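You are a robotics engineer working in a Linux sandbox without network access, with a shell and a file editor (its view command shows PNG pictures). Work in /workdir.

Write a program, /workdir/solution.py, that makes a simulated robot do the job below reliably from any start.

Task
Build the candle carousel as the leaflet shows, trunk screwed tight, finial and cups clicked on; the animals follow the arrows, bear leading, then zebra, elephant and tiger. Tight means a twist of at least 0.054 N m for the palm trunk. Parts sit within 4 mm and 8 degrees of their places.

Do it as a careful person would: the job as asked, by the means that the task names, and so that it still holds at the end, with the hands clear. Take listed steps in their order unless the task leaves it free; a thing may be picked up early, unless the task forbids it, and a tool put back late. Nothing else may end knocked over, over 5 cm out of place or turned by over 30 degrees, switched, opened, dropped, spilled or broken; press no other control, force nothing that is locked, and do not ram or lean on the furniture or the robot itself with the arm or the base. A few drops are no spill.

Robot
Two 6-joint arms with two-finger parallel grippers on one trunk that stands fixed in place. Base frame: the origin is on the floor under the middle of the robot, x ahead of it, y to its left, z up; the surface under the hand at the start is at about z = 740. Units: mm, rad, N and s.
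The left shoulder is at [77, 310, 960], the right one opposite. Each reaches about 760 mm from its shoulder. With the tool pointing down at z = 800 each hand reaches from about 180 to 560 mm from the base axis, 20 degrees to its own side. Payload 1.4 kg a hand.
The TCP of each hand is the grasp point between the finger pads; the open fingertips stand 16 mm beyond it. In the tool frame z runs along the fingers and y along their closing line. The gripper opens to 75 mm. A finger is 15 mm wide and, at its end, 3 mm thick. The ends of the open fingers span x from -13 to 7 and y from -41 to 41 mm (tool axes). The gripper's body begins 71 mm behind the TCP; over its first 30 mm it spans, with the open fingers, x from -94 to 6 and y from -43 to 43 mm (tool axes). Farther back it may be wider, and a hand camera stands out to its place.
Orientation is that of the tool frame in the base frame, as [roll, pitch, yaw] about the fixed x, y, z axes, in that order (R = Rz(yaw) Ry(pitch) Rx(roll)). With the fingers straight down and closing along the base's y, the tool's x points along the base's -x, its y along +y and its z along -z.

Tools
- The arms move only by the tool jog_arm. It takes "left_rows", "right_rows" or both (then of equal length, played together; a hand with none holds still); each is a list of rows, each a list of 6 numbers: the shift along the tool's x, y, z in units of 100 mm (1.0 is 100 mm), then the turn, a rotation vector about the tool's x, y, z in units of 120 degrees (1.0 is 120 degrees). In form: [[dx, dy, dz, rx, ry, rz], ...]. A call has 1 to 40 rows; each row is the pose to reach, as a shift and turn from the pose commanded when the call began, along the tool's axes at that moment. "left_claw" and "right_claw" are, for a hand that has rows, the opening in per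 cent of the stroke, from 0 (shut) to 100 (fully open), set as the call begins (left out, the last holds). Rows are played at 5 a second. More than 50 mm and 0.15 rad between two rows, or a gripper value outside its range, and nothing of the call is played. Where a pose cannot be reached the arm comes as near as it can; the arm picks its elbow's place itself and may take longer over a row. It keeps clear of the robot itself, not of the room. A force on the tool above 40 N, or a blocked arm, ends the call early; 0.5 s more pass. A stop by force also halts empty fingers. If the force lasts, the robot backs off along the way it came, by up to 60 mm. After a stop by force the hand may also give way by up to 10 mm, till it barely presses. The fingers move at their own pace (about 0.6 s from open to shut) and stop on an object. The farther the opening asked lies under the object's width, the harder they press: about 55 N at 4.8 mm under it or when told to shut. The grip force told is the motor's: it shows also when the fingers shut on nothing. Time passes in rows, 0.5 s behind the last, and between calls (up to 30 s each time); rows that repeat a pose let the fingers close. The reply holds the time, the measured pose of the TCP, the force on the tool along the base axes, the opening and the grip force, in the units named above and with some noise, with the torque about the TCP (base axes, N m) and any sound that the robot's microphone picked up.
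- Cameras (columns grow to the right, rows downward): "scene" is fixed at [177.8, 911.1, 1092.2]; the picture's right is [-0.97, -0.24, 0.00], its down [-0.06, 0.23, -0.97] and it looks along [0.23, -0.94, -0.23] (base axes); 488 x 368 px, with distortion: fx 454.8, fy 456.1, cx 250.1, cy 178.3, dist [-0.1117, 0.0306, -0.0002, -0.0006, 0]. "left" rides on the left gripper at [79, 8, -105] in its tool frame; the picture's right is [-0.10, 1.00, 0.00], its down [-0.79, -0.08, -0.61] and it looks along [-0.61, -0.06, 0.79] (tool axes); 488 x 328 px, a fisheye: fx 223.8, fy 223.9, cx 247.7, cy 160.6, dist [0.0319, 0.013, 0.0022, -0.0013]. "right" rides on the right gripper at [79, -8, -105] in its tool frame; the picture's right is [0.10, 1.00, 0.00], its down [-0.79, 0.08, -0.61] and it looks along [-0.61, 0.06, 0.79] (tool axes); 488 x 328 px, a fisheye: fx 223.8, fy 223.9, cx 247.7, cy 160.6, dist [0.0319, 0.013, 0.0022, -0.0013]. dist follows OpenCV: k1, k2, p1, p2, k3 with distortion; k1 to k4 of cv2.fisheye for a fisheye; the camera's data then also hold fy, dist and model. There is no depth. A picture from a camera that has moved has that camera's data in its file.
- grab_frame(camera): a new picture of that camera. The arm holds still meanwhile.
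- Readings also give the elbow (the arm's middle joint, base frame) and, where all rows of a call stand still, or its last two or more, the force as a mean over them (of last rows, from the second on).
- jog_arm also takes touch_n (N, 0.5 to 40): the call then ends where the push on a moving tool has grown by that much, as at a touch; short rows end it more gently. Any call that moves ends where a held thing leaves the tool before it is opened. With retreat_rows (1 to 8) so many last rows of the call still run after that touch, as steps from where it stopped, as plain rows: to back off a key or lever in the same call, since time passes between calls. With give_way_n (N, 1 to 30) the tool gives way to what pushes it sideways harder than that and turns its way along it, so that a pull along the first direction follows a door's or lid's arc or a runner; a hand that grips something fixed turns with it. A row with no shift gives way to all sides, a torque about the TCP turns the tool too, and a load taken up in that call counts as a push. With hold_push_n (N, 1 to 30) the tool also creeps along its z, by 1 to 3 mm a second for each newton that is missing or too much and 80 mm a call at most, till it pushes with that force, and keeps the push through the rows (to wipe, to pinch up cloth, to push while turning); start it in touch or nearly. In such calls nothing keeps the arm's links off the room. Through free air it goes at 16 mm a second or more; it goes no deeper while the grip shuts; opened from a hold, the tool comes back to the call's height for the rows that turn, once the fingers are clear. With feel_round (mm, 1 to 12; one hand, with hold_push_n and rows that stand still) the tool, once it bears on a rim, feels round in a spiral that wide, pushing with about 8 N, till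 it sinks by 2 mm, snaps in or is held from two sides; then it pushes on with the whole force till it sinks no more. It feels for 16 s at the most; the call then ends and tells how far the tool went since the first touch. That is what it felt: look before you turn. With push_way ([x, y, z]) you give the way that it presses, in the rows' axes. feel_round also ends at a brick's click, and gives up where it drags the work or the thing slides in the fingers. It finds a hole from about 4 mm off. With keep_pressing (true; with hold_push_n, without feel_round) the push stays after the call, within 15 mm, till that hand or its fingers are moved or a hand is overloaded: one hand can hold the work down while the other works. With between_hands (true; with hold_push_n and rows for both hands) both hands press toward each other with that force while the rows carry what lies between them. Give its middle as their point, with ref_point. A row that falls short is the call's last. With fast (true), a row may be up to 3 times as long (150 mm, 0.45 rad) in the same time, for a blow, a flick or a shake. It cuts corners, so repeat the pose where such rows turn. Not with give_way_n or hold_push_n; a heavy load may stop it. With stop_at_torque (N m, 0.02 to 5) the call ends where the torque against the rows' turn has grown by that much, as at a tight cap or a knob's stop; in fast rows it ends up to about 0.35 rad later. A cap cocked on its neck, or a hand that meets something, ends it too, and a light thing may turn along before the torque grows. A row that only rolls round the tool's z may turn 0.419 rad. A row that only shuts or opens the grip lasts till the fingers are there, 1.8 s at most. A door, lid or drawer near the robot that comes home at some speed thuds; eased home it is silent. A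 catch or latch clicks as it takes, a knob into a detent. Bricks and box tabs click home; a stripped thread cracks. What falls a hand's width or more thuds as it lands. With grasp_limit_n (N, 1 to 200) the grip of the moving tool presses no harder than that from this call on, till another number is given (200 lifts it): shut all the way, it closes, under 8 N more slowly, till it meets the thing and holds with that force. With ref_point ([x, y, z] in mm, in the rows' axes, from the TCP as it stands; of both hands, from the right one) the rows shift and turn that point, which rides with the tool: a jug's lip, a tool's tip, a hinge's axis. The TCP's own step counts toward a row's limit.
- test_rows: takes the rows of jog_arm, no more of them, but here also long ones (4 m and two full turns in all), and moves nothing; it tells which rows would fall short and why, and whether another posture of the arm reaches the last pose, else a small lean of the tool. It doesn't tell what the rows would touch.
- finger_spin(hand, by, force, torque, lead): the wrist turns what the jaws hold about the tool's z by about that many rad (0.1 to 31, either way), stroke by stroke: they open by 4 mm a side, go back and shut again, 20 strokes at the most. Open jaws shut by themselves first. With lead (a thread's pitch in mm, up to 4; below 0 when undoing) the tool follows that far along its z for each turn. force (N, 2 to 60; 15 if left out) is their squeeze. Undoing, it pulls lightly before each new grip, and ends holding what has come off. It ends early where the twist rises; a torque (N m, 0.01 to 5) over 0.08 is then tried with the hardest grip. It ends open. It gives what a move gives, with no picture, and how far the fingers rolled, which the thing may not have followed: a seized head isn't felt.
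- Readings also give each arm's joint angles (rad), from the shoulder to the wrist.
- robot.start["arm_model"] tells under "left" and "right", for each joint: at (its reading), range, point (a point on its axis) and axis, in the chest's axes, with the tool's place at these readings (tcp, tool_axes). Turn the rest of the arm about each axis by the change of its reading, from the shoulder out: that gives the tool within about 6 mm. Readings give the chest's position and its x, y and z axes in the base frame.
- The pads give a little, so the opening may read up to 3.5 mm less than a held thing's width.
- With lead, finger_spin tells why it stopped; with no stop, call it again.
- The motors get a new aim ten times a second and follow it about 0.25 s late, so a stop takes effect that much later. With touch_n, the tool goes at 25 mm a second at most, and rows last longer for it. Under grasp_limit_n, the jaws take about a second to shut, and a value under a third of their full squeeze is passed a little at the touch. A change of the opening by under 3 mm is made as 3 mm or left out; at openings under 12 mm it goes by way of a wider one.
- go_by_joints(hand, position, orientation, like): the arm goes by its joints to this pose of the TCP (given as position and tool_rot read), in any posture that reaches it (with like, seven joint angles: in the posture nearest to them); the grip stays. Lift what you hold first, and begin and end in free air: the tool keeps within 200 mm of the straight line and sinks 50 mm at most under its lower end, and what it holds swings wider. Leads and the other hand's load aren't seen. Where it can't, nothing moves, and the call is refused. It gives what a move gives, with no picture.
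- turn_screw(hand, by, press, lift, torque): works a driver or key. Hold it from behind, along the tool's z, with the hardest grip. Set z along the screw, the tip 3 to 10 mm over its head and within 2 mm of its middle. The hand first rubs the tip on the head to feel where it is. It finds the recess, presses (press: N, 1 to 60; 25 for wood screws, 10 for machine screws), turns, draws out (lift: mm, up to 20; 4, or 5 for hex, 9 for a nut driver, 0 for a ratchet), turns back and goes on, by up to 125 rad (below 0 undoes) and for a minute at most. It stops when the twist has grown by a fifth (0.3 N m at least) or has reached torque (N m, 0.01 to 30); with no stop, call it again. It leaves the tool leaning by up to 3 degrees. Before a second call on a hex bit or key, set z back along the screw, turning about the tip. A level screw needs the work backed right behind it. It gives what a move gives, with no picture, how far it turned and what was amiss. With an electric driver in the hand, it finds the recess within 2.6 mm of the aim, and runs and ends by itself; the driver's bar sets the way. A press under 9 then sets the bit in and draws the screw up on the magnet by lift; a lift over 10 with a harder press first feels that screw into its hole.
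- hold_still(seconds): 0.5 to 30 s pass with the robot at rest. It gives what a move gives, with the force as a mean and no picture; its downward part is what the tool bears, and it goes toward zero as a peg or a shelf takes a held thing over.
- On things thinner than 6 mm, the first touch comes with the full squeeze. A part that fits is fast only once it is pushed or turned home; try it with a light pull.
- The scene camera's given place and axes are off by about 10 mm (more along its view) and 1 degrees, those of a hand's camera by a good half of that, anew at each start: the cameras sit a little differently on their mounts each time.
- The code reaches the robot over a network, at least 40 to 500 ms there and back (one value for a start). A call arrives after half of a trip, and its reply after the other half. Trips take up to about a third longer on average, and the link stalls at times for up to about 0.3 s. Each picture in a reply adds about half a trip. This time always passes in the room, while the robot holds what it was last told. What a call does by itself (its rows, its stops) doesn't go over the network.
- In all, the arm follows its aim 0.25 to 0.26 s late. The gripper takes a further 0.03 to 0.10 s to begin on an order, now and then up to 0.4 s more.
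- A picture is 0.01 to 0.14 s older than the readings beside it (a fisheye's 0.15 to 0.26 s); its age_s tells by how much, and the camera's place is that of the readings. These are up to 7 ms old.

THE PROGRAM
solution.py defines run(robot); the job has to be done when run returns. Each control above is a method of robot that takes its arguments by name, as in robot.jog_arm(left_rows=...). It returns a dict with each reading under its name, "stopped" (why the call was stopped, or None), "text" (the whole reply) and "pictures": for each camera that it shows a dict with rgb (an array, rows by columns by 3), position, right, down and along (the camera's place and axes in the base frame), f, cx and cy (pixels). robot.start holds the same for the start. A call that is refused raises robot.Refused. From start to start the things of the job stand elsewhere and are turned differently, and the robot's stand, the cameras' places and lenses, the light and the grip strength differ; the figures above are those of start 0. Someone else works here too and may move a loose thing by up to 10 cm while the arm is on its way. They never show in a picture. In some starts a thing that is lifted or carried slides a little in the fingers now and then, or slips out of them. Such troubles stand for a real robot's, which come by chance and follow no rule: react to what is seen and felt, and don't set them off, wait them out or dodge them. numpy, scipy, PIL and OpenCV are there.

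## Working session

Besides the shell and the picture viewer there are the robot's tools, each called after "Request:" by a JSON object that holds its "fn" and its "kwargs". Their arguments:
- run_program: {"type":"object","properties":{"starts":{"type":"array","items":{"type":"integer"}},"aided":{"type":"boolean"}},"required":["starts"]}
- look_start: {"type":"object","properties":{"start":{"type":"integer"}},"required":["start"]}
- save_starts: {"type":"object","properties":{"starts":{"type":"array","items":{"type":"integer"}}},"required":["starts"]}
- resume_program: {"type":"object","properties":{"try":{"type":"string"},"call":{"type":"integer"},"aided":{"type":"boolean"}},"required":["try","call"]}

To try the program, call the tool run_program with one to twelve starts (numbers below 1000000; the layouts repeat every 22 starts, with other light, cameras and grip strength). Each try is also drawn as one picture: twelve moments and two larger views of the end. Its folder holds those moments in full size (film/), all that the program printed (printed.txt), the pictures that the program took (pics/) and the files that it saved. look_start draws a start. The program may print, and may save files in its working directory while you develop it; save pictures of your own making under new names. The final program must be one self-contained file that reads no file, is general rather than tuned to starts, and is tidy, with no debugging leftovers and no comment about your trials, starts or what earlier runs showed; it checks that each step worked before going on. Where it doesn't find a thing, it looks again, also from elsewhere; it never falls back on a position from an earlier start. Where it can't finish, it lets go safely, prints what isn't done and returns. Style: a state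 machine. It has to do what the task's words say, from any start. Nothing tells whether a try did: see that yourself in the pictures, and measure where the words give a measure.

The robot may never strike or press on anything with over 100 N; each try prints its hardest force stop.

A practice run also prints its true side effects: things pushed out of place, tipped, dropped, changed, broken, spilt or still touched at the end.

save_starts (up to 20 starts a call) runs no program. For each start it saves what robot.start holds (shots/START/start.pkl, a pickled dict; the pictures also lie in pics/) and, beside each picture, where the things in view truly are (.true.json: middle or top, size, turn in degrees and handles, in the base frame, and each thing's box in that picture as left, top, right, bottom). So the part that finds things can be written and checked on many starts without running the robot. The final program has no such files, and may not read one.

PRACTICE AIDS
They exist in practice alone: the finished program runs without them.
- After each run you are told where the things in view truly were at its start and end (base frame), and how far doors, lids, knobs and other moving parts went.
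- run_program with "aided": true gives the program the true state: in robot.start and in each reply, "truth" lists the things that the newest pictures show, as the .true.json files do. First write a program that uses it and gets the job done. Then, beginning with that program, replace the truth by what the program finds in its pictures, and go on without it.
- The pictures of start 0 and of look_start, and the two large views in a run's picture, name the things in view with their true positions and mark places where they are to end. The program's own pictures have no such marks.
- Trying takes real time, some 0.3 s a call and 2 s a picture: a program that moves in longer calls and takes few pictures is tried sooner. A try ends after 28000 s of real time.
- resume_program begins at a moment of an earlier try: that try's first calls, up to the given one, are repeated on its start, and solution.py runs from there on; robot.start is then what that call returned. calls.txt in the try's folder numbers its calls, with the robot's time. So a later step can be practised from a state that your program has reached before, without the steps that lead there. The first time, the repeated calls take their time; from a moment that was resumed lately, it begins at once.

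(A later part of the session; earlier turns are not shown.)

```bash
cd /workdir && sed -n 375,410p runs/057_start135/log.txt | cut -c1-260; echo ======; sed -n 405,456p runs/057_start130/log.txt | cut -c1-260
```

```text
  888 peck cup -89/-40 [ 0.5  0.4 -0. ] [-0.4 -0.   2.7] to [ 2.  -0.2 -3.7] [-2.7 -0.3  1.4] |T [556.0, -234.0, 780.0] 1 [ 556.6 -235.2  778. ] MISS
  890 press cup to [ 2.7 -1.  -9.6] [ 2.  -0.2  0.9] IN2
892 t1433 cpu100 VERIFY cup
  898 sight base [ 500.4 -179.7  739.9] moved [ 1.1  0.2 -0. ] [0.  0.  0.7] 0.54 387.89
  898 on seat cup [-0.1 -1.   1.5] [-0.3 -0.8 -0. ] 0.71 evidence 205.60
898 t1439 cpu101 CLICK cup
  898 grip plan cup 4.05 right 0/-45 [-18.4   0.   25.4]
  902 moving [-4.   0.8 -1.3]
  906 sight base [ 500.7 -180.3  739.7] moved [ 0.3 -0.6 -0.2] [ 0.   0.  -0.7] 0.56 366.97
  906 sight cup [ 556.2 -235.1  759.8] moved [-0.2 -0.2  1.9] [ 0. -0.  0.] 0.70 188.77
  912 gripped cup [-0.1 -0.1 -1.4] 16.50 [0.2 0.8 0.8] |T [557.0, -233.0, 774.0] 0 [ 556.2 -235.1  772.9] -89/-45
  913 CALL jog_arm None snap []
  913 pushed 27.00 [ 0.2 -3.1 -1.9] [-1.8  3.   0.6] 1
913 t1459 cpu102 VERIFY cup
916 t1464 cpu102 PLAN cup
  916 plan cup [735.9  56.9 739.9] 12.20 start 5.07 left 0/59 [24.  0. 24.] -> [ 555.2 -124.8  757.9]
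918 t1471 cpu102 PICK cup
  925 sight cup [734.8  57.4 739. ] moved [-1.1  0.5 -0.9] [ 1.5  2.3 -0. ] 0.70 266.34
!! 925 pick: no room for the left hand at the cup
925 t1480 cpu103 RECOVER cup
926 t1482 cpu103 PLAN cup
  926 fetch cup [734.8  57.4 739. ] 15.12 start 9.04 left width 21.00 hold 7.80 -> [375. -60. 740.]
926 t1482 cpu105 PICK cup
  931 sight cup [732.2  58.9 739.4] moved [-2.5  1.4  0.4] [1.1 2.9 0. ] 0.60 189.63
!! 931 pick: no room for the left hand at the cup
931 t1488 cpu105 RECOVER cup
932 t1490 cpu105 PLAN cup
  932 plan cup [732.2  58.9 739.4] inf start inf right 0/-50 [-16.1   0.   25.8] -> [ 555.2 -124.8  757.9]
!! 932 plan: no hand can bring the cup to its place
932 t1490 cpu106 RECOVER cup
933 t1493 cpu106 PLAN cup
  933 plan cup [732.2  58.9 739.4] inf start inf right 0/-50 [-16.1   0.   25.8] -> [ 555.2 -124.8  757.9]
!! 933 plan: no hand can bring the cup to its place
933 t1493 cpu108 RECOVER cup
934 t1496 cpu108 PLAN cup
  934 plan cup [732.2  58.9 739.4] inf start inf right 0/-50 [-16.1   0.   25.8] -> [ 555.2 -124.8  757.9]
======
  952 pushed 27.00 [-0.6 -1.8 -1.8] [-2.6  0.6  0.3] 1
952 t1425 cpu105 VERIFY cup
955 t1429 cpu105 PLAN cup
  955 plan cup [487.3 147.  739.7] 14.12 start 1.55 left 0/10 [ 4.5  0.  32.6] -> ('rest', array([360., -45., 740.]))
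957 t1436 cpu106 PICK cup
  964 sight cup [487.4 147.2 739. ] moved [ 0.   0.2 -0.7] [ 0. -0. -0.] 0.67 291.82
  969 gripped cup [0.8 0.  0.4] 16.20 [0.3 0.2 0.4] |T [438.0, -201.0, 773.0] 0 [487.4 147.2 754. ] -10/10
  971 in hand 16.20 [-0.1  0.5  0.5] [0.5 4.5 0.1] 0.75 views 0 total [-0.1  0.5  0.5] 4.54
971 t1452 cpu107 SET_DOWN cup
  972 INJECT drop cup [435.6  39.9 839.7] row 5 10
!! 975 set_down: the held thing left the tool (injected)
975 t1458 cpu107 RECOVER cup
!! 976 the cup has slipped out of the fingers
978 t1461 cpu107 SEARCH 
  987 sight rack [531.5  40.8 740.1] moved [ 0.3 -0.3  0. ] [ 0.  -0.   0.3] 0.75 457.30
  987 sight candle [580.3  64.5 748. ] moved [ 0.4 -0.6  0.1] [-0.  0. -0.] 0.97 56.29
  987 sight candle [530.1  65.7 748.1] moved [ 0.5 -0.6  0.2] [-0.  0.  0.] 0.91 108.38
  987 sight candle [429.7  68.4 748.3] moved [ 0.3 -0.3  0.5] [ 0. -0.  0.] 0.85 145.59
  987 sight candle [479.7  67.  748.4] moved [ 0.2 -0.5  0.5] [-0. -0.  0.] 0.89 129.55
  987 found cup [434.5  38.3 758.2] [ 0. -0.  1.] 0.70 0.82
987 t1474 cpu109 PLAN cup
  987 plan cup [434.5  38.3 758.2] 9.83 start 3.30 right 0/-20 [-6.4  0.  32.6] -> [ 563.8 -111.9  758. ]
989 t1481 cpu110 PICK cup
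  1001 tumbled cup 0.64 0.64 [-0.  0.  1.] 0.74 0.74
  1001 sight cup [436.2  37.8 757.6] moved [ 1.7 -0.5 -0.5] [-0. -0. -0.] 0.64 469.38
  1006 gripped cup [-0.5  0.2 -0.3] 16.50 [0.6 0.7 1. ] |T [438.0, -201.0, 773.0] 0 [436.2  37.8 772.6] -69/-19
  1008 in hand 16.50 [ 2.5  0.7 -3.5] [-1.2 -2.6 -0.5] 0.85 views 0 total [ 2.5  0.7 -3.5] -2.59
1008 t1513 cpu113 INSERT cup
  1017 watched from 349.70 [-0.7 -0.4 -0.6] elev 17.12
  1017 watched from 351.67 [-0.8  0.4 -0.5] elev 6.99
  1017 sight base [ 497.  -155.4  740. ] moved [-3.5  2.2 -0. ] [-0.  0.  0.] 0.65 292.11
  1017 aligned left base [-0.8 -0.1  0.1] 0.65 122.62
  1017 aligned left base [-1.3  1.6 -1.1] 0.69 81.90
  1017 in hand 16.50 [-1.3  0.8  3.1] [0.4 1.4 0.3] 0.78 views 2 total [ 1.2  1.5 -0.4] -1.15
  1023 peck cup 131/-21 [ 0.4 -0.1 -0. ] [ 1.2 -0.7  4.5] to [ 0.7  0.8 -5.5] [-1.  -0.2  0.7] |T [438.0, -201.0, 773.0] 0 [ 560.6 -108.7  776.4] IN
1025 t1551 cpu115 VERIFY cup
  1027 sight base [ 498.7 -154.5  739.9] moved [ 1.6  1.  -0.1] [-0.   0.   0.3] 0.78 121.00
  1027 on seat cup [0.4 0.  6.4] [ 1.6  2.1 -0. ] 0.79 evidence 106.27
1027 t1552 cpu115 LOOK_AGAIN cup
  1027 sight base [ 498.7 -154.5  740. ] moved [0. 0. 0.] [0. 0. 0.] 0.00 0.00
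!! 1027 look_again: the base is not where it was
1027 t1552 cpu142 RECOVER cup
1028 t1581 cpu142 FIND_CAROUSEL cup
  1028 sight base [ 498.7 -154.5  740. ] moved [0. 0. 0.] [0. 0. 0.] 0.00 0.00
!! 1028 find_carousel: the base is not where it was
1028 t1581 cpu174 RECOVER cup
1029 t1612 cpu174 FIND_CAROUSEL cup
  1029 sight base [ 498.7 -154.5  740. ] moved [0. 0. 0.] [0. 0. 0.] 0.00 0.00
!! 1029 find_carousel: the base is not where it was
1029 t1612 cpu207 RECOVER cup
1030 t1643 cpu207 FIND_CAROUSEL cup
  1030 sight base [ 498.7 -154.5  740. ] moved [0. 0. 0.] [0. 0. 0.] 0.00 0.00
```

```bash
cd /workdir && cat src/m_main.py
```

```text
# ------------------------------------------------------------ the state machine

CLICK_PUSHES = {"finial": (22.0, 28.0, 32.0), "cup": (27.0, 34.0, 34.0)}   # N
RUNNING_PUSH = 7.0    # N; keeps the turntable still while the trunk's thread runs
TIGHT_PUSH = 24.0     # N; under it the turntable turns along only at a twist of some 0.09 N m
PATIENCE = 18         # attempts at one step

# The left hand's poses for the survey (x, y, z, and yaw, pitch and roll in degrees); the right hand mirrors them.
TOUR = np.array([(290, 330, 960, 0, -12, 0), (420, 330, 950, 0, 0, 0), (550, 320, 950, 0, 22, 0), (520, 200, 960, -20, 30, 25),
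                 (400, 230, 950, -80, 5, 0), (300, 130, 950, -30, -5, 0), (430, 110, 960, -25, 8, -20), (550, 100, 960, -20, 42, 0),
                 (420, 170, 950, 30, 18, 15), (370, 170, 960, 70, 5, -10), (330, 270, 1000, 0, 30, -25),
                 (300, 20, 1000, -35, 25, 20), (400, 0, 980, -60, 35, 0), (470, 260, 1090, 0, 35, 0)], float)
TABLE_LOW, TABLE_HIGH = np.array([140.0, -600]), np.array([800.0, 300])
SEARCH_SPOTS = np.array([(x, y, TABLE) for y in (-390, -220, -20, 150) for x in (290, 450, 620)])


class Builder:
    """Each state is a method that gives the next state; any trouble leads to recover."""

    def __init__(self, robot):
        self.link = Link(robot)
        self.room = Room(self.link.arms)
        self.hands = {arm.side: Hand(arm, self.room) for arm in self.link.arms}
        self.hand = self.hands["right"]   # the one at work
        self.part = self.held = self.target = self.trouble = None
        self.last_seen, self.unchecked, self.shunned, self.attempts = None, None, [], 0

    def run(self):
        state = self.survey
        while state:
            try:
                state = state()
            except Trouble as trouble:
                print(f"{state.__name__}: {trouble}")
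                self.trouble, self.attempts = trouble, self.attempts + 1
                state = self.recover if self.attempts < PATIENCE else self.finish

    def put_to_work(self, side):
        self.hand = self.hands[side]
        self.hand.partner().park()
        return self.hand

    def look_at(self, point, count, thing=None):
        return self.put_to_work("left" if point[1] > 0 else "right").overview(point, count, thing)

    def step_done(self):
        self.held, self.shunned, self.attempts = None, [], 0
        for arm in self.room.arms:
            arm.caution = 0.0
        return self.choose

    def chart(self, place=None, span=170):
        """Pictures the table about a place, or all of it."""
        if place is None:
            shots = [shot for spot in SEARCH_SPOTS for shot in self.look_at(spot, 2 + self.attempts % 2)]
            return Chart(shots, TABLE_LOW, TABLE_HIGH, thorough=True)
        spot = np.r_[place[:2], TABLE + 10]
        return Chart(self.look_at(spot, 4), spot[:2] - span, spot[:2] + span, thorough=True)

    def survey(self):
        """Pictures the table with both hands, calibrates the arms by these pictures and finds the things."""
        room, shots = self.room, []
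        calibrations = [arm.calibration for arm in room.arms]
        for arm in room.arms:
            arm.measure_mount(self.link.robot.start)
            arm.anchor()
            arm.swing(PARK[arm.side], PARK_AXES)
        for arm, mirror in zip(room.arms, (-1, 1)):
            for pose in TOUR * [1, mirror, 1, mirror, 1, mirror]:
                arm.swing(pose[:3], tool_axes(*np.radians(pose[3:])))
                shots.append(arm.look())
            arm.swing(PARK[arm.side], PARK_AXES)
        calibrate(shots, calibrations)
        for calibration in calibrations:
            calibration.table_hue = table_hue([shot for shot in shots if shot.side == calibration.side])
        room.things = []
        take_stock(room, Chart(shots, TABLE_LOW, TABLE_HIGH), BIG_THINGS, rise=3)
        if not (room.named("base") and room.named("rack")):
            raise Trouble("the base or the rack is not in sight")
        level_by(room.things, shots, calibrations)
        take_stock(room, Chart(shots, TABLE_LOW, TABLE_HIGH), SMALL_THINGS)
        refit_all(room.things, shots, 2.5)
        level_by(room.things, shots, calibrations)
        room.clutter = Clutter(shots, room.things)
        for arm in room.arms:
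            arm.locate()
            arm.anchor()
        return self.step_done()

    def choose(self):
        """Takes up the first of the leaflet's steps that is not done."""
        room, base = self.room, self.room.named("base")[0]
        if self.attempts >= PATIENCE:
            return self.finish
        for name, count in STEPS.items():
            seated = [part for part in room.named(name) if part.seat]
            loose = [part for part in room.named(name) if not part.seat]
            self.part = next((part for part in seated if name in PROUD and not part.fast), None)
            if self.part:
                return self.screw if name == "trunk" else self.click
            if len(seated) < count:
                if name == "cup" and len(seated) >= 2 and range_of(base.position) > FAR_RANGE and norm(plan_tow(room, base)[1]):
                    return self.tow
                if len(seated) + len(loose) < count and (self.last_seen is not None or not loose):
                    return self.search
                self.part = min(loose, key=lambda part: norm(part.position - base.position))
                return self.plan
        return self.inspect

    def plan(self):
        """Settles the next move; as the carousel grows, parts that it would hem in are brought forward."""
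        room, seats = self.room, free_seats(self.room, self.part.name)
        if self.part.name == "bear" and len(seats) > 1:
            price_pockets(room, seats)
        early = self.part.name in ("turntable", "trunk") and self.attempts < PATIENCE / 2 and stranded(room)
        self.part, arm, self.held, self.target = (plan_fetch(room, early, self.shunned) if early
                                                  else plan_transfer(room, self.part, seats, self.shunned))
        self.put_to_work(arm.side)
        return self.pick

    def pick(self):
        self.hand.pick(self.part, self.held)
        return self.insert if isinstance(self.target, Seat) else self.set_down

    def set_down(self):
        self.room.fetched.append(self.hand.set_down(self.target))
        self.held, self.attempts = None, self.attempts + 1
        return self.choose

    def insert(self):
        clicks = self.link.clicks
        self.hand.insert(self.target)
        self.part = self.hand.release()
        self.seat_part(self.target)
        self.part.fast = self.link.clicks > clicks and self.part.name in CLICK_PUSHES
        return self.verify

    def seat_part(self, seat):
        part = self.part
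        if part.name == "turntable":
            seat.yaw = part.yaw() - seat.host.yaw()
        part.seat, part.shape = seat, SEATED_SHAPES.get(part.name, part.shape)
        part.take(seat.thing())

    def verify(self):
        """Lets go of a seated part and, unless it was heard to click home, sees that it sits well."""
        part = self.part
        self.hand.leave(part, self.held.width + DROP_SLACK)
        sits = (part.fast and part.name in CLICK_PUSHES) or sight_on_seat(self.room, part, part.seat, self.hand.views_here())[1]
        return self.step_done() if sits else self.look_again

    def look_again(self):
        """Looks from more sides at a part that may not sit well; if it is seen amiss or elsewhere, it counts as loose."""
        room, part = self.room, self.part
        seen, sits = sight_on_seat(room, part, part.seat, self.look_at(part.middle(), 4, part))
        for place in (part.position, None):
            seen = seen or next(iter(self.chart(place, 220).find([part.name], room.others(part))), None)
        if seen is None:
            print(f"the {part.name} is hard to make out on its seat, but it lies nowhere else")
        if sits or seen is None:
            return self.step_done()
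        part.seat, part.fast, part.sought, part.shape = None, False, True, SHAPES[part.name]
        part.take(seen)
        raise Trouble(f"the {part.name} does not sit well")

    def click(self):
        """Grips a seated cup or finial anew and pushes it down till it is heard to click."""
        pushes = CLICK_PUSHES[self.part.name]
        arm, self.held = plan_grip(self.room, self.part, pushes[-1], self.shunned)
        self.put_to_work(arm.side).grasp(self.part, self.held, DROP_SLACK, (0, 14))
        clicks = self.link.clicks
        for push in pushes:
            arm.follow(np.tile(arm.true_joints, (5, 1)), push)
            trace("pushed", push, arm.tcp - arm.goal[0], arm.force, self.link.clicks - clicks)
            if self.link.clicks > clicks:
                self.part.fast = True
                return self.verify
        raise Trouble(f"the {self.part.name} does not click")

    def screw(self):
        """Runs the trunk down, stroke by stroke, then turns on under a hard push till the turntable goes along."""
        arm, self.held, axes, angle = plan_strokes(self.room, self.part, TIGHT_PUSH)
        hand, opening = self.put_to_work(arm.side), self.held.width + PICK_SLACK
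        centre = hand.grasp(self.part, self.held, PICK_SLACK, LIFTS, (self.part.axes.T @ axes @ self.held.axes)[None]).position
        push = RUNNING_PUSH
        for _ in range(int(14 * np.pi / angle)):
            follow_turntable(self.room, [arm.look()])
            hand.swivel(centre, -angle, push)
            arm.grip(opening)
            hand.swivel(centre, angle)
            went_along = follow_turntable(self.room, [arm.look()]) < -angle / 2
            if went_along and push == TIGHT_PUSH:
                self.part.fast = True
                return self.verify
            push = TIGHT_PUSH if went_along else push
            arm.settle(1.0, 1)
            hand.close_on(self.held, opening)
        raise Trouble("the trunk does not get tight")

    def tow(self):
        """Draws the carousel nearer by a clicked cup, so that the far studs come within reach."""
        room, base = self.room, self.room.named("base")[0]
        self.attempts += 1
        self.part, shift = plan_tow(room, base)
        arm, self.held = plan_grip(room, self.part, 0.0, self.shunned)
        hand = self.put_to_work(arm.side)
        hand.grasp(self.part, self.held, DROP_SLACK, (0, 14))
        start, path = arm.tcp, arm.line(arm.tcp + shift, arm.goal[1], 6)
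        free = np.logical_and.accumulate(room.clear(arm, path, arm.width + DROP_SLACK, skip=room.carousel()))
        if not free.any():
            raise Trouble("no room to draw the carousel nearer")
        arm.follow(path[free], learn=False)
        arm.relax()
        trace("towed", shift, arm.tcp - start, free.mean())
        room.correct(base, towed(base, self.part, (arm.tcp - start) * [1, 1, 0]))
        hand.leave(self.part, self.held.width + DROP_SLACK)
        relocate(room, base, hand.views_here())
        self.held = None
        return self.choose

    def search(self):
        """Looks for what is missing: around the place where it was last seen, else all over the table."""
        room, place, self.last_seen = self.room, self.last_seen, None
        count = len(room.things)
        take_stock(room, self.chart(place), BIG_THINGS + SMALL_THINGS)
        self.attempts += 3 * (place is None and len(room.things) == count)
        return self.choose

    def find_carousel(self):
        self.picture_carousel()
        return self.choose

    def picture_carousel(self):
        """Finds the base anew, and how far the turntable has turned; gives the pictures."""
        room, base = self.room, self.room.named("base")[0]
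        shots = self.look_at(base.point([0, 0, 40]), 5)
        loose = [thing for thing in room.things if thing not in room.carousel()]
        seen = sight(room, base, shots) or next(iter(Chart(shots, base.position[:2] - 230, base.position[:2] + 230).find(["base"], loose)), None)
        if seen is None:
            raise Lost(base)
        room.correct(base, seen.moved(axes=rot_z(base.yaw() + wrap(seen.yaw() - base.yaw(), np.pi / 2))))
        for turntable in room.named("turntable"):
            if turntable.seat:
                follow_turntable(room, shots)
                guesses = [(turntable.moved(axes=rot_z(angle) @ turntable.axes), doubt(1, 0.1, 0.6)) for angle in (0, -0.3, 0.3, -0.6, 0.6)]
                room.correct(turntable, best_fit(guesses, shots, room.others(turntable)))
        return shots

    def recover(self):
        """Frees the hand after a trouble, and takes note of what has gone astray."""
        room, arm, lost = self.room, self.hand.arm, getattr(self.trouble, "thing", None)
        if room.clutter is None:
            return self.survey
        self.link.call("hold_still", seconds=0.5)
        if self.held and (not lost or lost.sought):
            self.shunned.append((arm.side, self.held))
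        if arm.held and is_empty(arm, arm.held):
            print(f"the {arm.held.name} has slipped out of the fingers")
            part, arm.held = arm.load(), None
            if isinstance(self.target, Seat) and norm((part.position - self.target.thing().position)[:2]) < 8:
                self.part = part
                room.things.append(part)
                self.seat_part(self.target)
                return self.verify
            self.last_seen = part.middle()
        self.free_hand()
        self.held = None
        if lost in room.carousel():
            return self.find_carousel
        if lost in room.things:
            room.things.remove(lost)
            self.last_seen = lost.middle()
        return self.choose

    def free_hand(self):
        """Sets a held part down where that is easiest, as it hangs if need be, or opens the fingers."""
        room, arm = self.room, self.hand.arm
        if arm.held:
            self.hand.partner().park()
            rests = rests_for(room, self.part) + [self.part]
            askew = rests_for(room, self.part, [arm.load().axes])
            costs = [Holds.single(arm.held, leans=DROP_LEANS).options(room, arm, rest, DROP_SLACK, LIFTS)[0].min()
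                     + norm(rest.position - arm.tcp) / 100 + 5 * (rest.axes[2, 2] < 0.9) + 30 * (rest in askew) for rest in rests + askew]
            self.hand.set_down((rests + askew)[np.argmin(costs + np.random.default_rng().uniform(0, self.attempts, len(costs)))])
        elif self.held and arm.width < self.held.width + 3:
            arm.relax()
            arm.grip(self.held.width + DROP_SLACK)

    def inspect(self):
        """Looks the finished carousel over for parts that have come out of their seats."""
        if self.unchecked is None:
            shots = self.picture_carousel()
            self.unchecked = [part for part in self.room.carousel() if part.name in (*ANIMALS, "candle")
                              and not sight_on_seat(self.room, part, part.seat, shots)[1]]
        if not self.unchecked:
            return self.finish
        self.part = self.unchecked.pop()
        return self.look_again

    def finish(self):
        """Takes the hands clear, and tells what is left undone."""
        steps = (self.free_hand, self.free_hand, self.hand.let_go, self.hand.partner().park, self.hand.park)
        for step in steps if self.room.clutter else ():
            try:
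                step()
            except Trouble as trouble:
                print(f"finish: {trouble}")
        done = Counter(part.name for part in self.room.things if part.seat and (part.fast or part.name not in PROUD))
        undone = Counter(STEPS) - done
        print("not done: " + ", ".join(undone.elements()) if undone else "the carousel is built")


def run(robot):
    Builder(robot).run()
```

```bash
cd /workdir && cat src/k_hand.py
```

```text
# ------------------------------------------------------ picking and placing

PECKS = np.array([[0, 0, 0], [0, 0, 0]] + [radius * heading(2.4 * k) for k, radius in enumerate(np.linspace(1.0, 3.0, 7))])
FRESH_GRIP = np.diag([0.8, 0.4, 0.8, 0.01, 0.03, 0.01]) ** 2   # doubts about a held part, in the tool's axes
STEADY_GRIP = np.diag([0.5, 0.3, 0.5, 0.01, 0.02, 0.01]) ** 2
SLID_GRIP = np.diag([3.0, 0.4, 3.0, 0.02, 0.2, 0.02]) ** 2
SEAT_LEANS = (0.0, -0.04, 0.04)   # by which a part may be off the upright as it is put in or set down, rad
DROP_LEANS = (*SEAT_LEANS, -0.1, 0.1, -0.2, 0.2)
SEEKING_PUSH = 5.0                  # N; for a part that has caught on the edge of its seat
ARMS_APART = 2.5 ** 2 * np.eye(3)   # the doubt about one hand's pictures in the other's frame


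def is_empty(arm, held):
    """Whether the fingers stand too close to have a part between them."""
    return arm.width < GRIPS[held.name][1] - 6


class Hand:
    """The moves of one arm with the parts."""

    def __init__(self, arm, room):
        self.arm, self.room = arm, room

    def partner(self):
        return Hand(self.room.arms[self.arm is self.room.arms[0]], self.room)

    def look(self):
        shot = self.arm.look()
        for finial in self.room.named("finial"):
            if finial.fast:
                shot.covered |= blade_mask(shot, finial.seat.host)
        return shot

    def travel(self, joints, width):
        """Goes by a free way; where the robot does not go on, comes back by it."""
        arm = self.arm
        start, path = arm.true_joints, Route(self.room, arm, joints, width).path()
        try:
            arm.follow(path, learn=len(path) < 12)
        except FellShort:
            done = norm((path - arm.true_joints) * Route.LEVERS).argmin()
            arm.follow(np.vstack([path[:done][::-1], start]), learn=False)
            raise

    def go(self, position, axes, opening=None):
        """Goes to a pose, with the fingers no wider on the way than they need be."""
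        arm = self.arm
        goal, reached = arm.solve(position, axes)
        if not reached:
            raise OutOfReach(f"the {arm.side} hand cannot reach {np.round(position)}")
        if opening is not None and opening < arm.width - 3:
            arm.grip(opening)
        try:
            self.travel(goal, max(arm.width, opening or 0))
        except FellShort:
            self.travel(goal, max(arm.width, opening or 0))
        if opening is not None and opening > arm.width + 3:
            arm.grip(opening)

    def park(self):
        if norm(self.arm.tcp - PARK[self.arm.side]) > 30:
            self.go(PARK[self.arm.side], PARK_AXES)
            self.arm.anchor()

    def side_views(self, position, axes, opening=None):
        """Yields pictures from both sides of a pose, as far as there is room."""
        arm = self.arm
        across = unit(axes[:, 1] * [1, 1, 0])
        across = across if across @ (arm.tcp - position) > 0 else -across
        inward = unit((SHOULDER[arm.side] - position) * [1, 1, 0])
        steps = [[side, up, pull] for side in (45, 30) for up in (30, 55, 10) for pull in (0, 35)]
        for way in (across, -across):
            places = arm.within_reach(position + steps @ np.array([way, UP, inward]), axes[None], EASY_REACH)
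            joints, usable = arm.solve(places, axes[None])
            usable &= self.room.clear(arm, joints, opening or arm.width, arm.held, margin=8)
            with suppress(OutOfReach):
                if usable.any():
                    self.go(places[usable.argmax()], axes, opening)
                    yield self.look()

    def views(self, position, axes, opening=None):
        """Pictures from both sides of a pose, and then from the pose itself or, if that is far out, from just before it."""
        arm, shots = self.arm, list(self.side_views(position, axes, opening))
        places = arm.within_reach(position, axes, np.array([EASY_REACH, 10, 7, 4]))
        free = self.room.clear(arm, arm.solve(places, axes[None])[0], opening or arm.width, arm.held, margin=4)
        self.go(places[free.argmax() if free.any() else -1], axes, opening)
        return shots + [self.look()]

    def views_of(self, target, count, rating):
        """Pictures of a point from farther off and from several sides."""
        shots = []
        for position, axes in self.room.viewpoints(self.arm, target, count, rating):
            with suppress(OutOfReach):
                self.go(position, axes, WIDE_OPEN)
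                shots.append(self.look())
        return shots

    def overview(self, target, count, thing=None):
        """Pictures of a point from above, and so that little hides a thing there."""
        def rating(cameras):
            hidden = self.room.hidden_share(cameras, thing, target, self.room.others(thing)) if thing else 0
            return np.abs(norm(cameras - target) - 220) / 50 + 8 * np.maximum(0.7 - unit(cameras - target)[:, 2], 0) + 8 * hidden

        return self.views_of(target, count, rating)

    def watch(self, worker, host=None):
        """Pictures from the side of what the other hand holds, and of the thing that is to take it."""
        room, load = self.room, worker.load()
        target = (load.position + load.middle()) / 2

        def rating(cameras):
            sights = unit(cameras - target)
            hidden = room.hidden_share(cameras, load, target, room.things)
            hidden += room.hidden_share(cameras, host, target, room.others(host)) if host else 0
            askew = 1 - np.abs(sights @ worker.tool[:, 1])
            return norm(cameras - target) / 60 + 10 * (sights[:, 2] - 0.3) ** 2 + 4 * askew + 7 * hidden

        shots = self.views_of(target, 2 if host else 1, rating)
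        self.park()
        for shot in shots:
            trace("watched from", norm(shot.place - target), unit(shot.place - target) @ worker.tool, "elev", np.degrees(np.arcsin(unit(shot.place - target)[2])))
            shot.covered |= hand_mask(shot, worker, 3, [np.sign((shot.place - worker.tcp) @ worker.tool[:, 1])])
            shot.doubt = ARMS_APART
        return shots

    def pose_for(self, held, thing, slack, lifts, spins=SPINS, leans=(0.0,), like=None):
        """The handiest pose in which the hand has a part, held so, at a place; if need be, much like some axes."""
        costs, places, tools = Holds.single(held, spins, leans).options(self.room, self.arm, thing, slack, lifts)
        if not np.isfinite(costs.min()):
            raise Trouble(f"no room for the {self.arm.side} hand at the {thing.name}")
        best = np.unravel_index((costs + (0 if like is None else 10 * norm(norm(tools - like)))).argmin(), costs.shape)
        return places[best], tools[best]

    def over(self, position, axes, least, width):
        """The lowest place over a pose, but at least so high, where the hand has ample room; else the roomiest."""
        arm, more = self.arm, np.arange(0, 41, 8.0)
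        places = arm.within_reach(position + np.outer(least + more, UP), axes[None])
        joints, reached = arm.solve(places, axes[None])
        gaps = self.room.gaps(arm, joints, width)[0].min(1)
        return places[np.where(np.logical_and.accumulate(reached & (gaps > 1)), gaps.clip(0, 11) - more / 20, -9).argmax()]

    def rise(self, least):
        self.arm.glide(self.over(self.arm.tcp, self.arm.goal[1], least, self.arm.width), pace=9)

    def look_in_hand(self, shot, prior, watched=()):
        """Finds how the held part sits in the fingers, from the hand's own picture and those of the other hand."""
        held, to_room = self.arm.held, np.kron(np.eye(2), shot.tool)
        due, gripped = (pose.moved(shot.tcp + shot.tool @ pose.position, shot.tool @ pose.axes) for pose in (held, held.gripped))
        loose = linalg.block_diag(shot.doubt, 0.03 ** 2 * np.outer(due.axes[:, 2], due.axes[:, 2]) * (held.name in FOLDS))
        sight = np.r_[unit(due.middle() - shot.place) @ shot.tool, 0, 0, 0]
        guesses = [(due, SLID_GRIP if watched else prior), (gripped, SLID_GRIP), (due, 3 * SLID_GRIP)]
        guesses += [(due, SLID_GRIP + 9 ** 2 * np.outer(sight, sight))] * bool(watched)
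        seen = best_fit([(pose, to_room @ spread @ to_room.T + loose) for pose, spread in guesses], [shot, *watched],
                        self.room.things, shot.tcp + 6 * shot.tool[:, 2])
        trace("in hand", self.arm.width, (seen.position - due.position) @ shot.tool, np.degrees(turn_between(due.axes, seen.axes)) @ shot.tool, seen.match, "views", len(watched), "total", (seen.position - gripped.position) @ shot.tool, np.degrees(turn_between(gripped.axes, seen.axes)) @ shot.tool[:, 1])
        if seen.match > GOOD_MATCH:
            held.take(seen.moved((seen.position - shot.tcp) @ shot.tool, shot.tool.T @ seen.axes))

    def close_on(self, held, opening):
        """Shuts the fingers, and makes sure that they have met the part."""
        self.arm.grip(0)
        if is_empty(self.arm, held) or self.arm.width > held.width + 3:
            width = self.arm.width
            self.arm.grip(opening)
            raise Trouble(f"the fingers shut to {width:.0f} mm on the {held.name}")

    def grasp(self, part, held, slack, lifts, spins=SPINS):
        """Looks at a part from near by and grips it; notes in held how it then sits, and gives its pose as seen."""
        arm, opening = self.arm, held.width + slack
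        position, axes = self.pose_for(held, part, slack, lifts, spins)
        shots = self.overview(part.middle(), 2, part) if part.sought and not part.seat else []
        shots += self.views(self.over(position, axes, lifts[-1], opening), axes, opening)
        upward, seen = part.axes[:, 2], relocate(self.room, part, shots)
        last = fit(seen, shots[-1:], doubt(1.0), self.room.others(part))
        if not part.seat and last.evidence > 12 and last.match < 0.7 * seen.match:
            raise Lost(part)
        if upward @ seen.axes[:, 2] < 0.85:
            raise Trouble(f"the {part.name} lies otherwise than it seemed")
        position, axes = self.pose_for(held, part, slack, lifts, spins, like=axes)
        position = position + seen.position - part.position
        if norm(turn_between(axes, arm.goal[1])) > 0.1 or norm((position - arm.tcp)[:2]) > 6:
            self.go(self.over(position, axes, lifts[-1], opening), axes)
        arm.glide(arm.within_reach(position + lifts[-1] * UP, axes), axes)
        arm.glide(position, pace=9)
        arm.settle(0.8)
        tcp, tool = arm.tcp, arm.tool
        self.close_on(held, opening)
        trace("gripped", part.name, tcp - position, arm.width, arm.tcp - tcp, yp(tool))
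        planned = axes.T @ part.axes
        held.position = held.position + ((seen.position - tcp) @ tool - held.position) * [1, 0, 1]
        held.axes = rot_y(turn_between(planned, tool.T @ part.axes)[1]) @ planned
        held.gripped = copy(held)
        return seen

    def pick(self, part, held):
        arm = self.arm
        self.grasp(part, held, PICK_SLACK, LIFTS)
        arm.held = held
        self.room.things.remove(part)
        self.rise(LIFTS[-1])
        self.look_in_hand(self.look(), FRESH_GRIP)

    def release(self):
        """Lets go of the held part, and gives it at its place in the room."""
        arm = self.arm
        arm.relax()
        part, opening, arm.held = arm.load(), arm.held.width + DROP_SLACK, None
        self.room.things.append(part)
        arm.grip(opening)
        return part

    def set_down(self, rest):
        """Sets the held part on the table, and gives it there."""
        arm = self.arm
        position, axes = self.pose_for(arm.held, rest, DROP_SLACK, LIFTS, leans=DROP_LEANS)
        self.go(arm.within_reach(position + LIFTS[-1] * UP, axes), axes)
        self.look_in_hand(self.look(), STEADY_GRIP, self.partner().watch(arm))
        with suppress(Trouble):
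            position, axes = self.pose_for(arm.held, rest, DROP_SLACK, LIFTS, leans=DROP_LEANS, like=axes)
        if norm(turn_between(axes, arm.goal[1])) > 0.25:
            self.go(arm.within_reach(position + LIFTS[-1] * UP, axes), axes)
        load = arm.held.moved(position + axes @ arm.held.position, axes @ arm.held.axes)
        position = position + (rest.bounds()[0][2] - load.bounds()[0][2]) * UP
        arm.glide(arm.within_reach(position + 10 * UP, axes), axes)
        arm.glide(arm.within_reach(position - 0.5 * UP, axes), pace=4)
        part = self.release()
        righted = turn(np.cross(part.axes[:, 2], rest.axes[:, 2])) @ part.axes
        part.take(rest.moved(np.r_[part.position[:2], rest.position[2]], righted))
        self.rise(LIFTS[-1])
        return part

    def let_go(self):
        """Lowers whatever is still held as far as there is room, and opens."""
        arm = self.arm
        if arm.held:
            with suppress(Trouble):
                self.lower(TABLE, arm.held)
            self.release()
            self.rise(LIFTS[-1])

    def measure_over(self, host, position, axes):
        """Holds the part over the thing that is to take it, finds how it sits, and gives that thing as seen."""
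        shots = self.views(position, axes)
        watched = self.partner().watch(self.arm, host)
        seen = relocate(self.room, host, shots + watched)
        for shot in watched:
            align(self.room, shot, host, seen)
        shots[-1].doubt = seen.covariance[:3, :3]
        self.look_in_hand(shots[-1], STEADY_GRIP, watched)
        return seen

    def insert(self, seat):
        """Brings the held part over its seat, tries it there till it goes in, and lowers it as far as the hand has room."""
        arm, need = self.arm, min(seat.depth - seat.slide, 8)
        spins = rot_z(QUARTERS) if seat.name == "turntable" else SPINS
        for offset in PECKS:
            try:
                position, planned = self.pose_for(arm.held, seat.thing(), DROP_SLACK, seat.lifts, spins, SEAT_LEANS)
            except Trouble:
                position, planned = self.pose_for(arm.held.gripped, seat.thing(), DROP_SLACK, seat.lifts, spins, DROP_LEANS)
            host = self.measure_over(seat.host, position + seat.lifts[-1] * UP, planned)
            axes = self.pose_for(arm.held, seat.thing(host), DROP_SLACK, seat.lifts, spins, SEAT_LEANS, planned)[1]
            if norm(turn_between(planned, axes)) > 0.12:
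                continue
            rim = host.point(seat.position + seat.depth * UP) + offset
            touch = rim - axes @ arm.held.position
            skid = arm.skid(touch, axes, rim)
            if (self.peck(touch - 0.9 * skid / max(norm(skid) / 1.2, 1), axes, need)
                    and self.lower(touch[2] - seat.depth) < max(seat.depth / 2, 8)):
                return
            arm.glide(arm.within_reach(touch + 14 * UP, axes), pace=6, learn=False)
        raise Trouble(f"the {seat.name} does not go in")

    def peck(self, touch, axes, need):
        """Goes down past the place where the held part first touches; tells whether it went in."""
        arm, inside = self.arm, touch[2] - need / 2 - 0.5
        arm.glide(arm.within_reach(touch + 9 * UP, axes), axes)
        arm.glide(touch + 3 * UP, pace=6)
        arm.settle(0.6)
        before = arm.tcp - touch  # DBG
        arm.glide(touch - (need + 1) * UP, pace=4, learn=False)
        trace("peck", arm.held.name, yp(axes), arm.skid(touch, axes, touch), before, "to", arm.tcp - touch, arm.force, "IN" if arm.tcp[2] < inside else "MISS")
        if arm.tcp[2] > inside:
            arm.nudge(SEEKING_PUSH)
            trace("press", arm.held.name, "to", arm.tcp - touch, arm.force, "IN2" if arm.tcp[2] < inside else "MISS2")
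        return arm.tcp[2] < inside

    def lower(self, height, load=None):
        """Goes straight down toward a height, as far as the hand and some load have room; gives by how much it is held up."""
        arm = self.arm
        start = np.r_[arm.tcp[:2], arm.goal[0][2]]
        if start[2] > height + 1:
            places = np.linspace(start, np.r_[start[:2], height], int((start[2] - height) / 5) + 2)[1:]
            path, free = arm.solve(places, arm.goal[1][None])
            free = np.logical_and.accumulate(free & self.room.clear(arm, path, arm.held.width + DROP_SLACK, load))
            if free.any():
                arm.follow(path[free], learn=False)
            trace("lowered to", arm.tcp[2] - height, arm.tcp[2] - arm.goal[0][2], arm.force)
        return arm.tcp[2] - arm.goal[0][2]

    def swivel(self, centre, angle, push=0.0):
        """Turns the hand about an upright axis."""
        position, axes = self.arm.goal
        swings = rot_z(np.linspace(0, angle, int(abs(angle) / 0.11) + 2))
        self.arm.follow(self.arm.solve(centre + swings @ (position - centre), swings @ axes)[0], push, learn=False)

    def leave(self, part, opening):
        """Opens and rises from a seated part."""
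        arm = self.arm
        if arm.width < opening - 3:
            arm.relax()
            arm.grip(opening)
        self.rise(max(part.seat.lifts[-1] - max(arm.tcp[2] - part.position[2] - GRIPS[part.name][0][0], 0), 12))

    def views_here(self):
        return [self.look(), *self.side_views(*self.arm.goal)]
```

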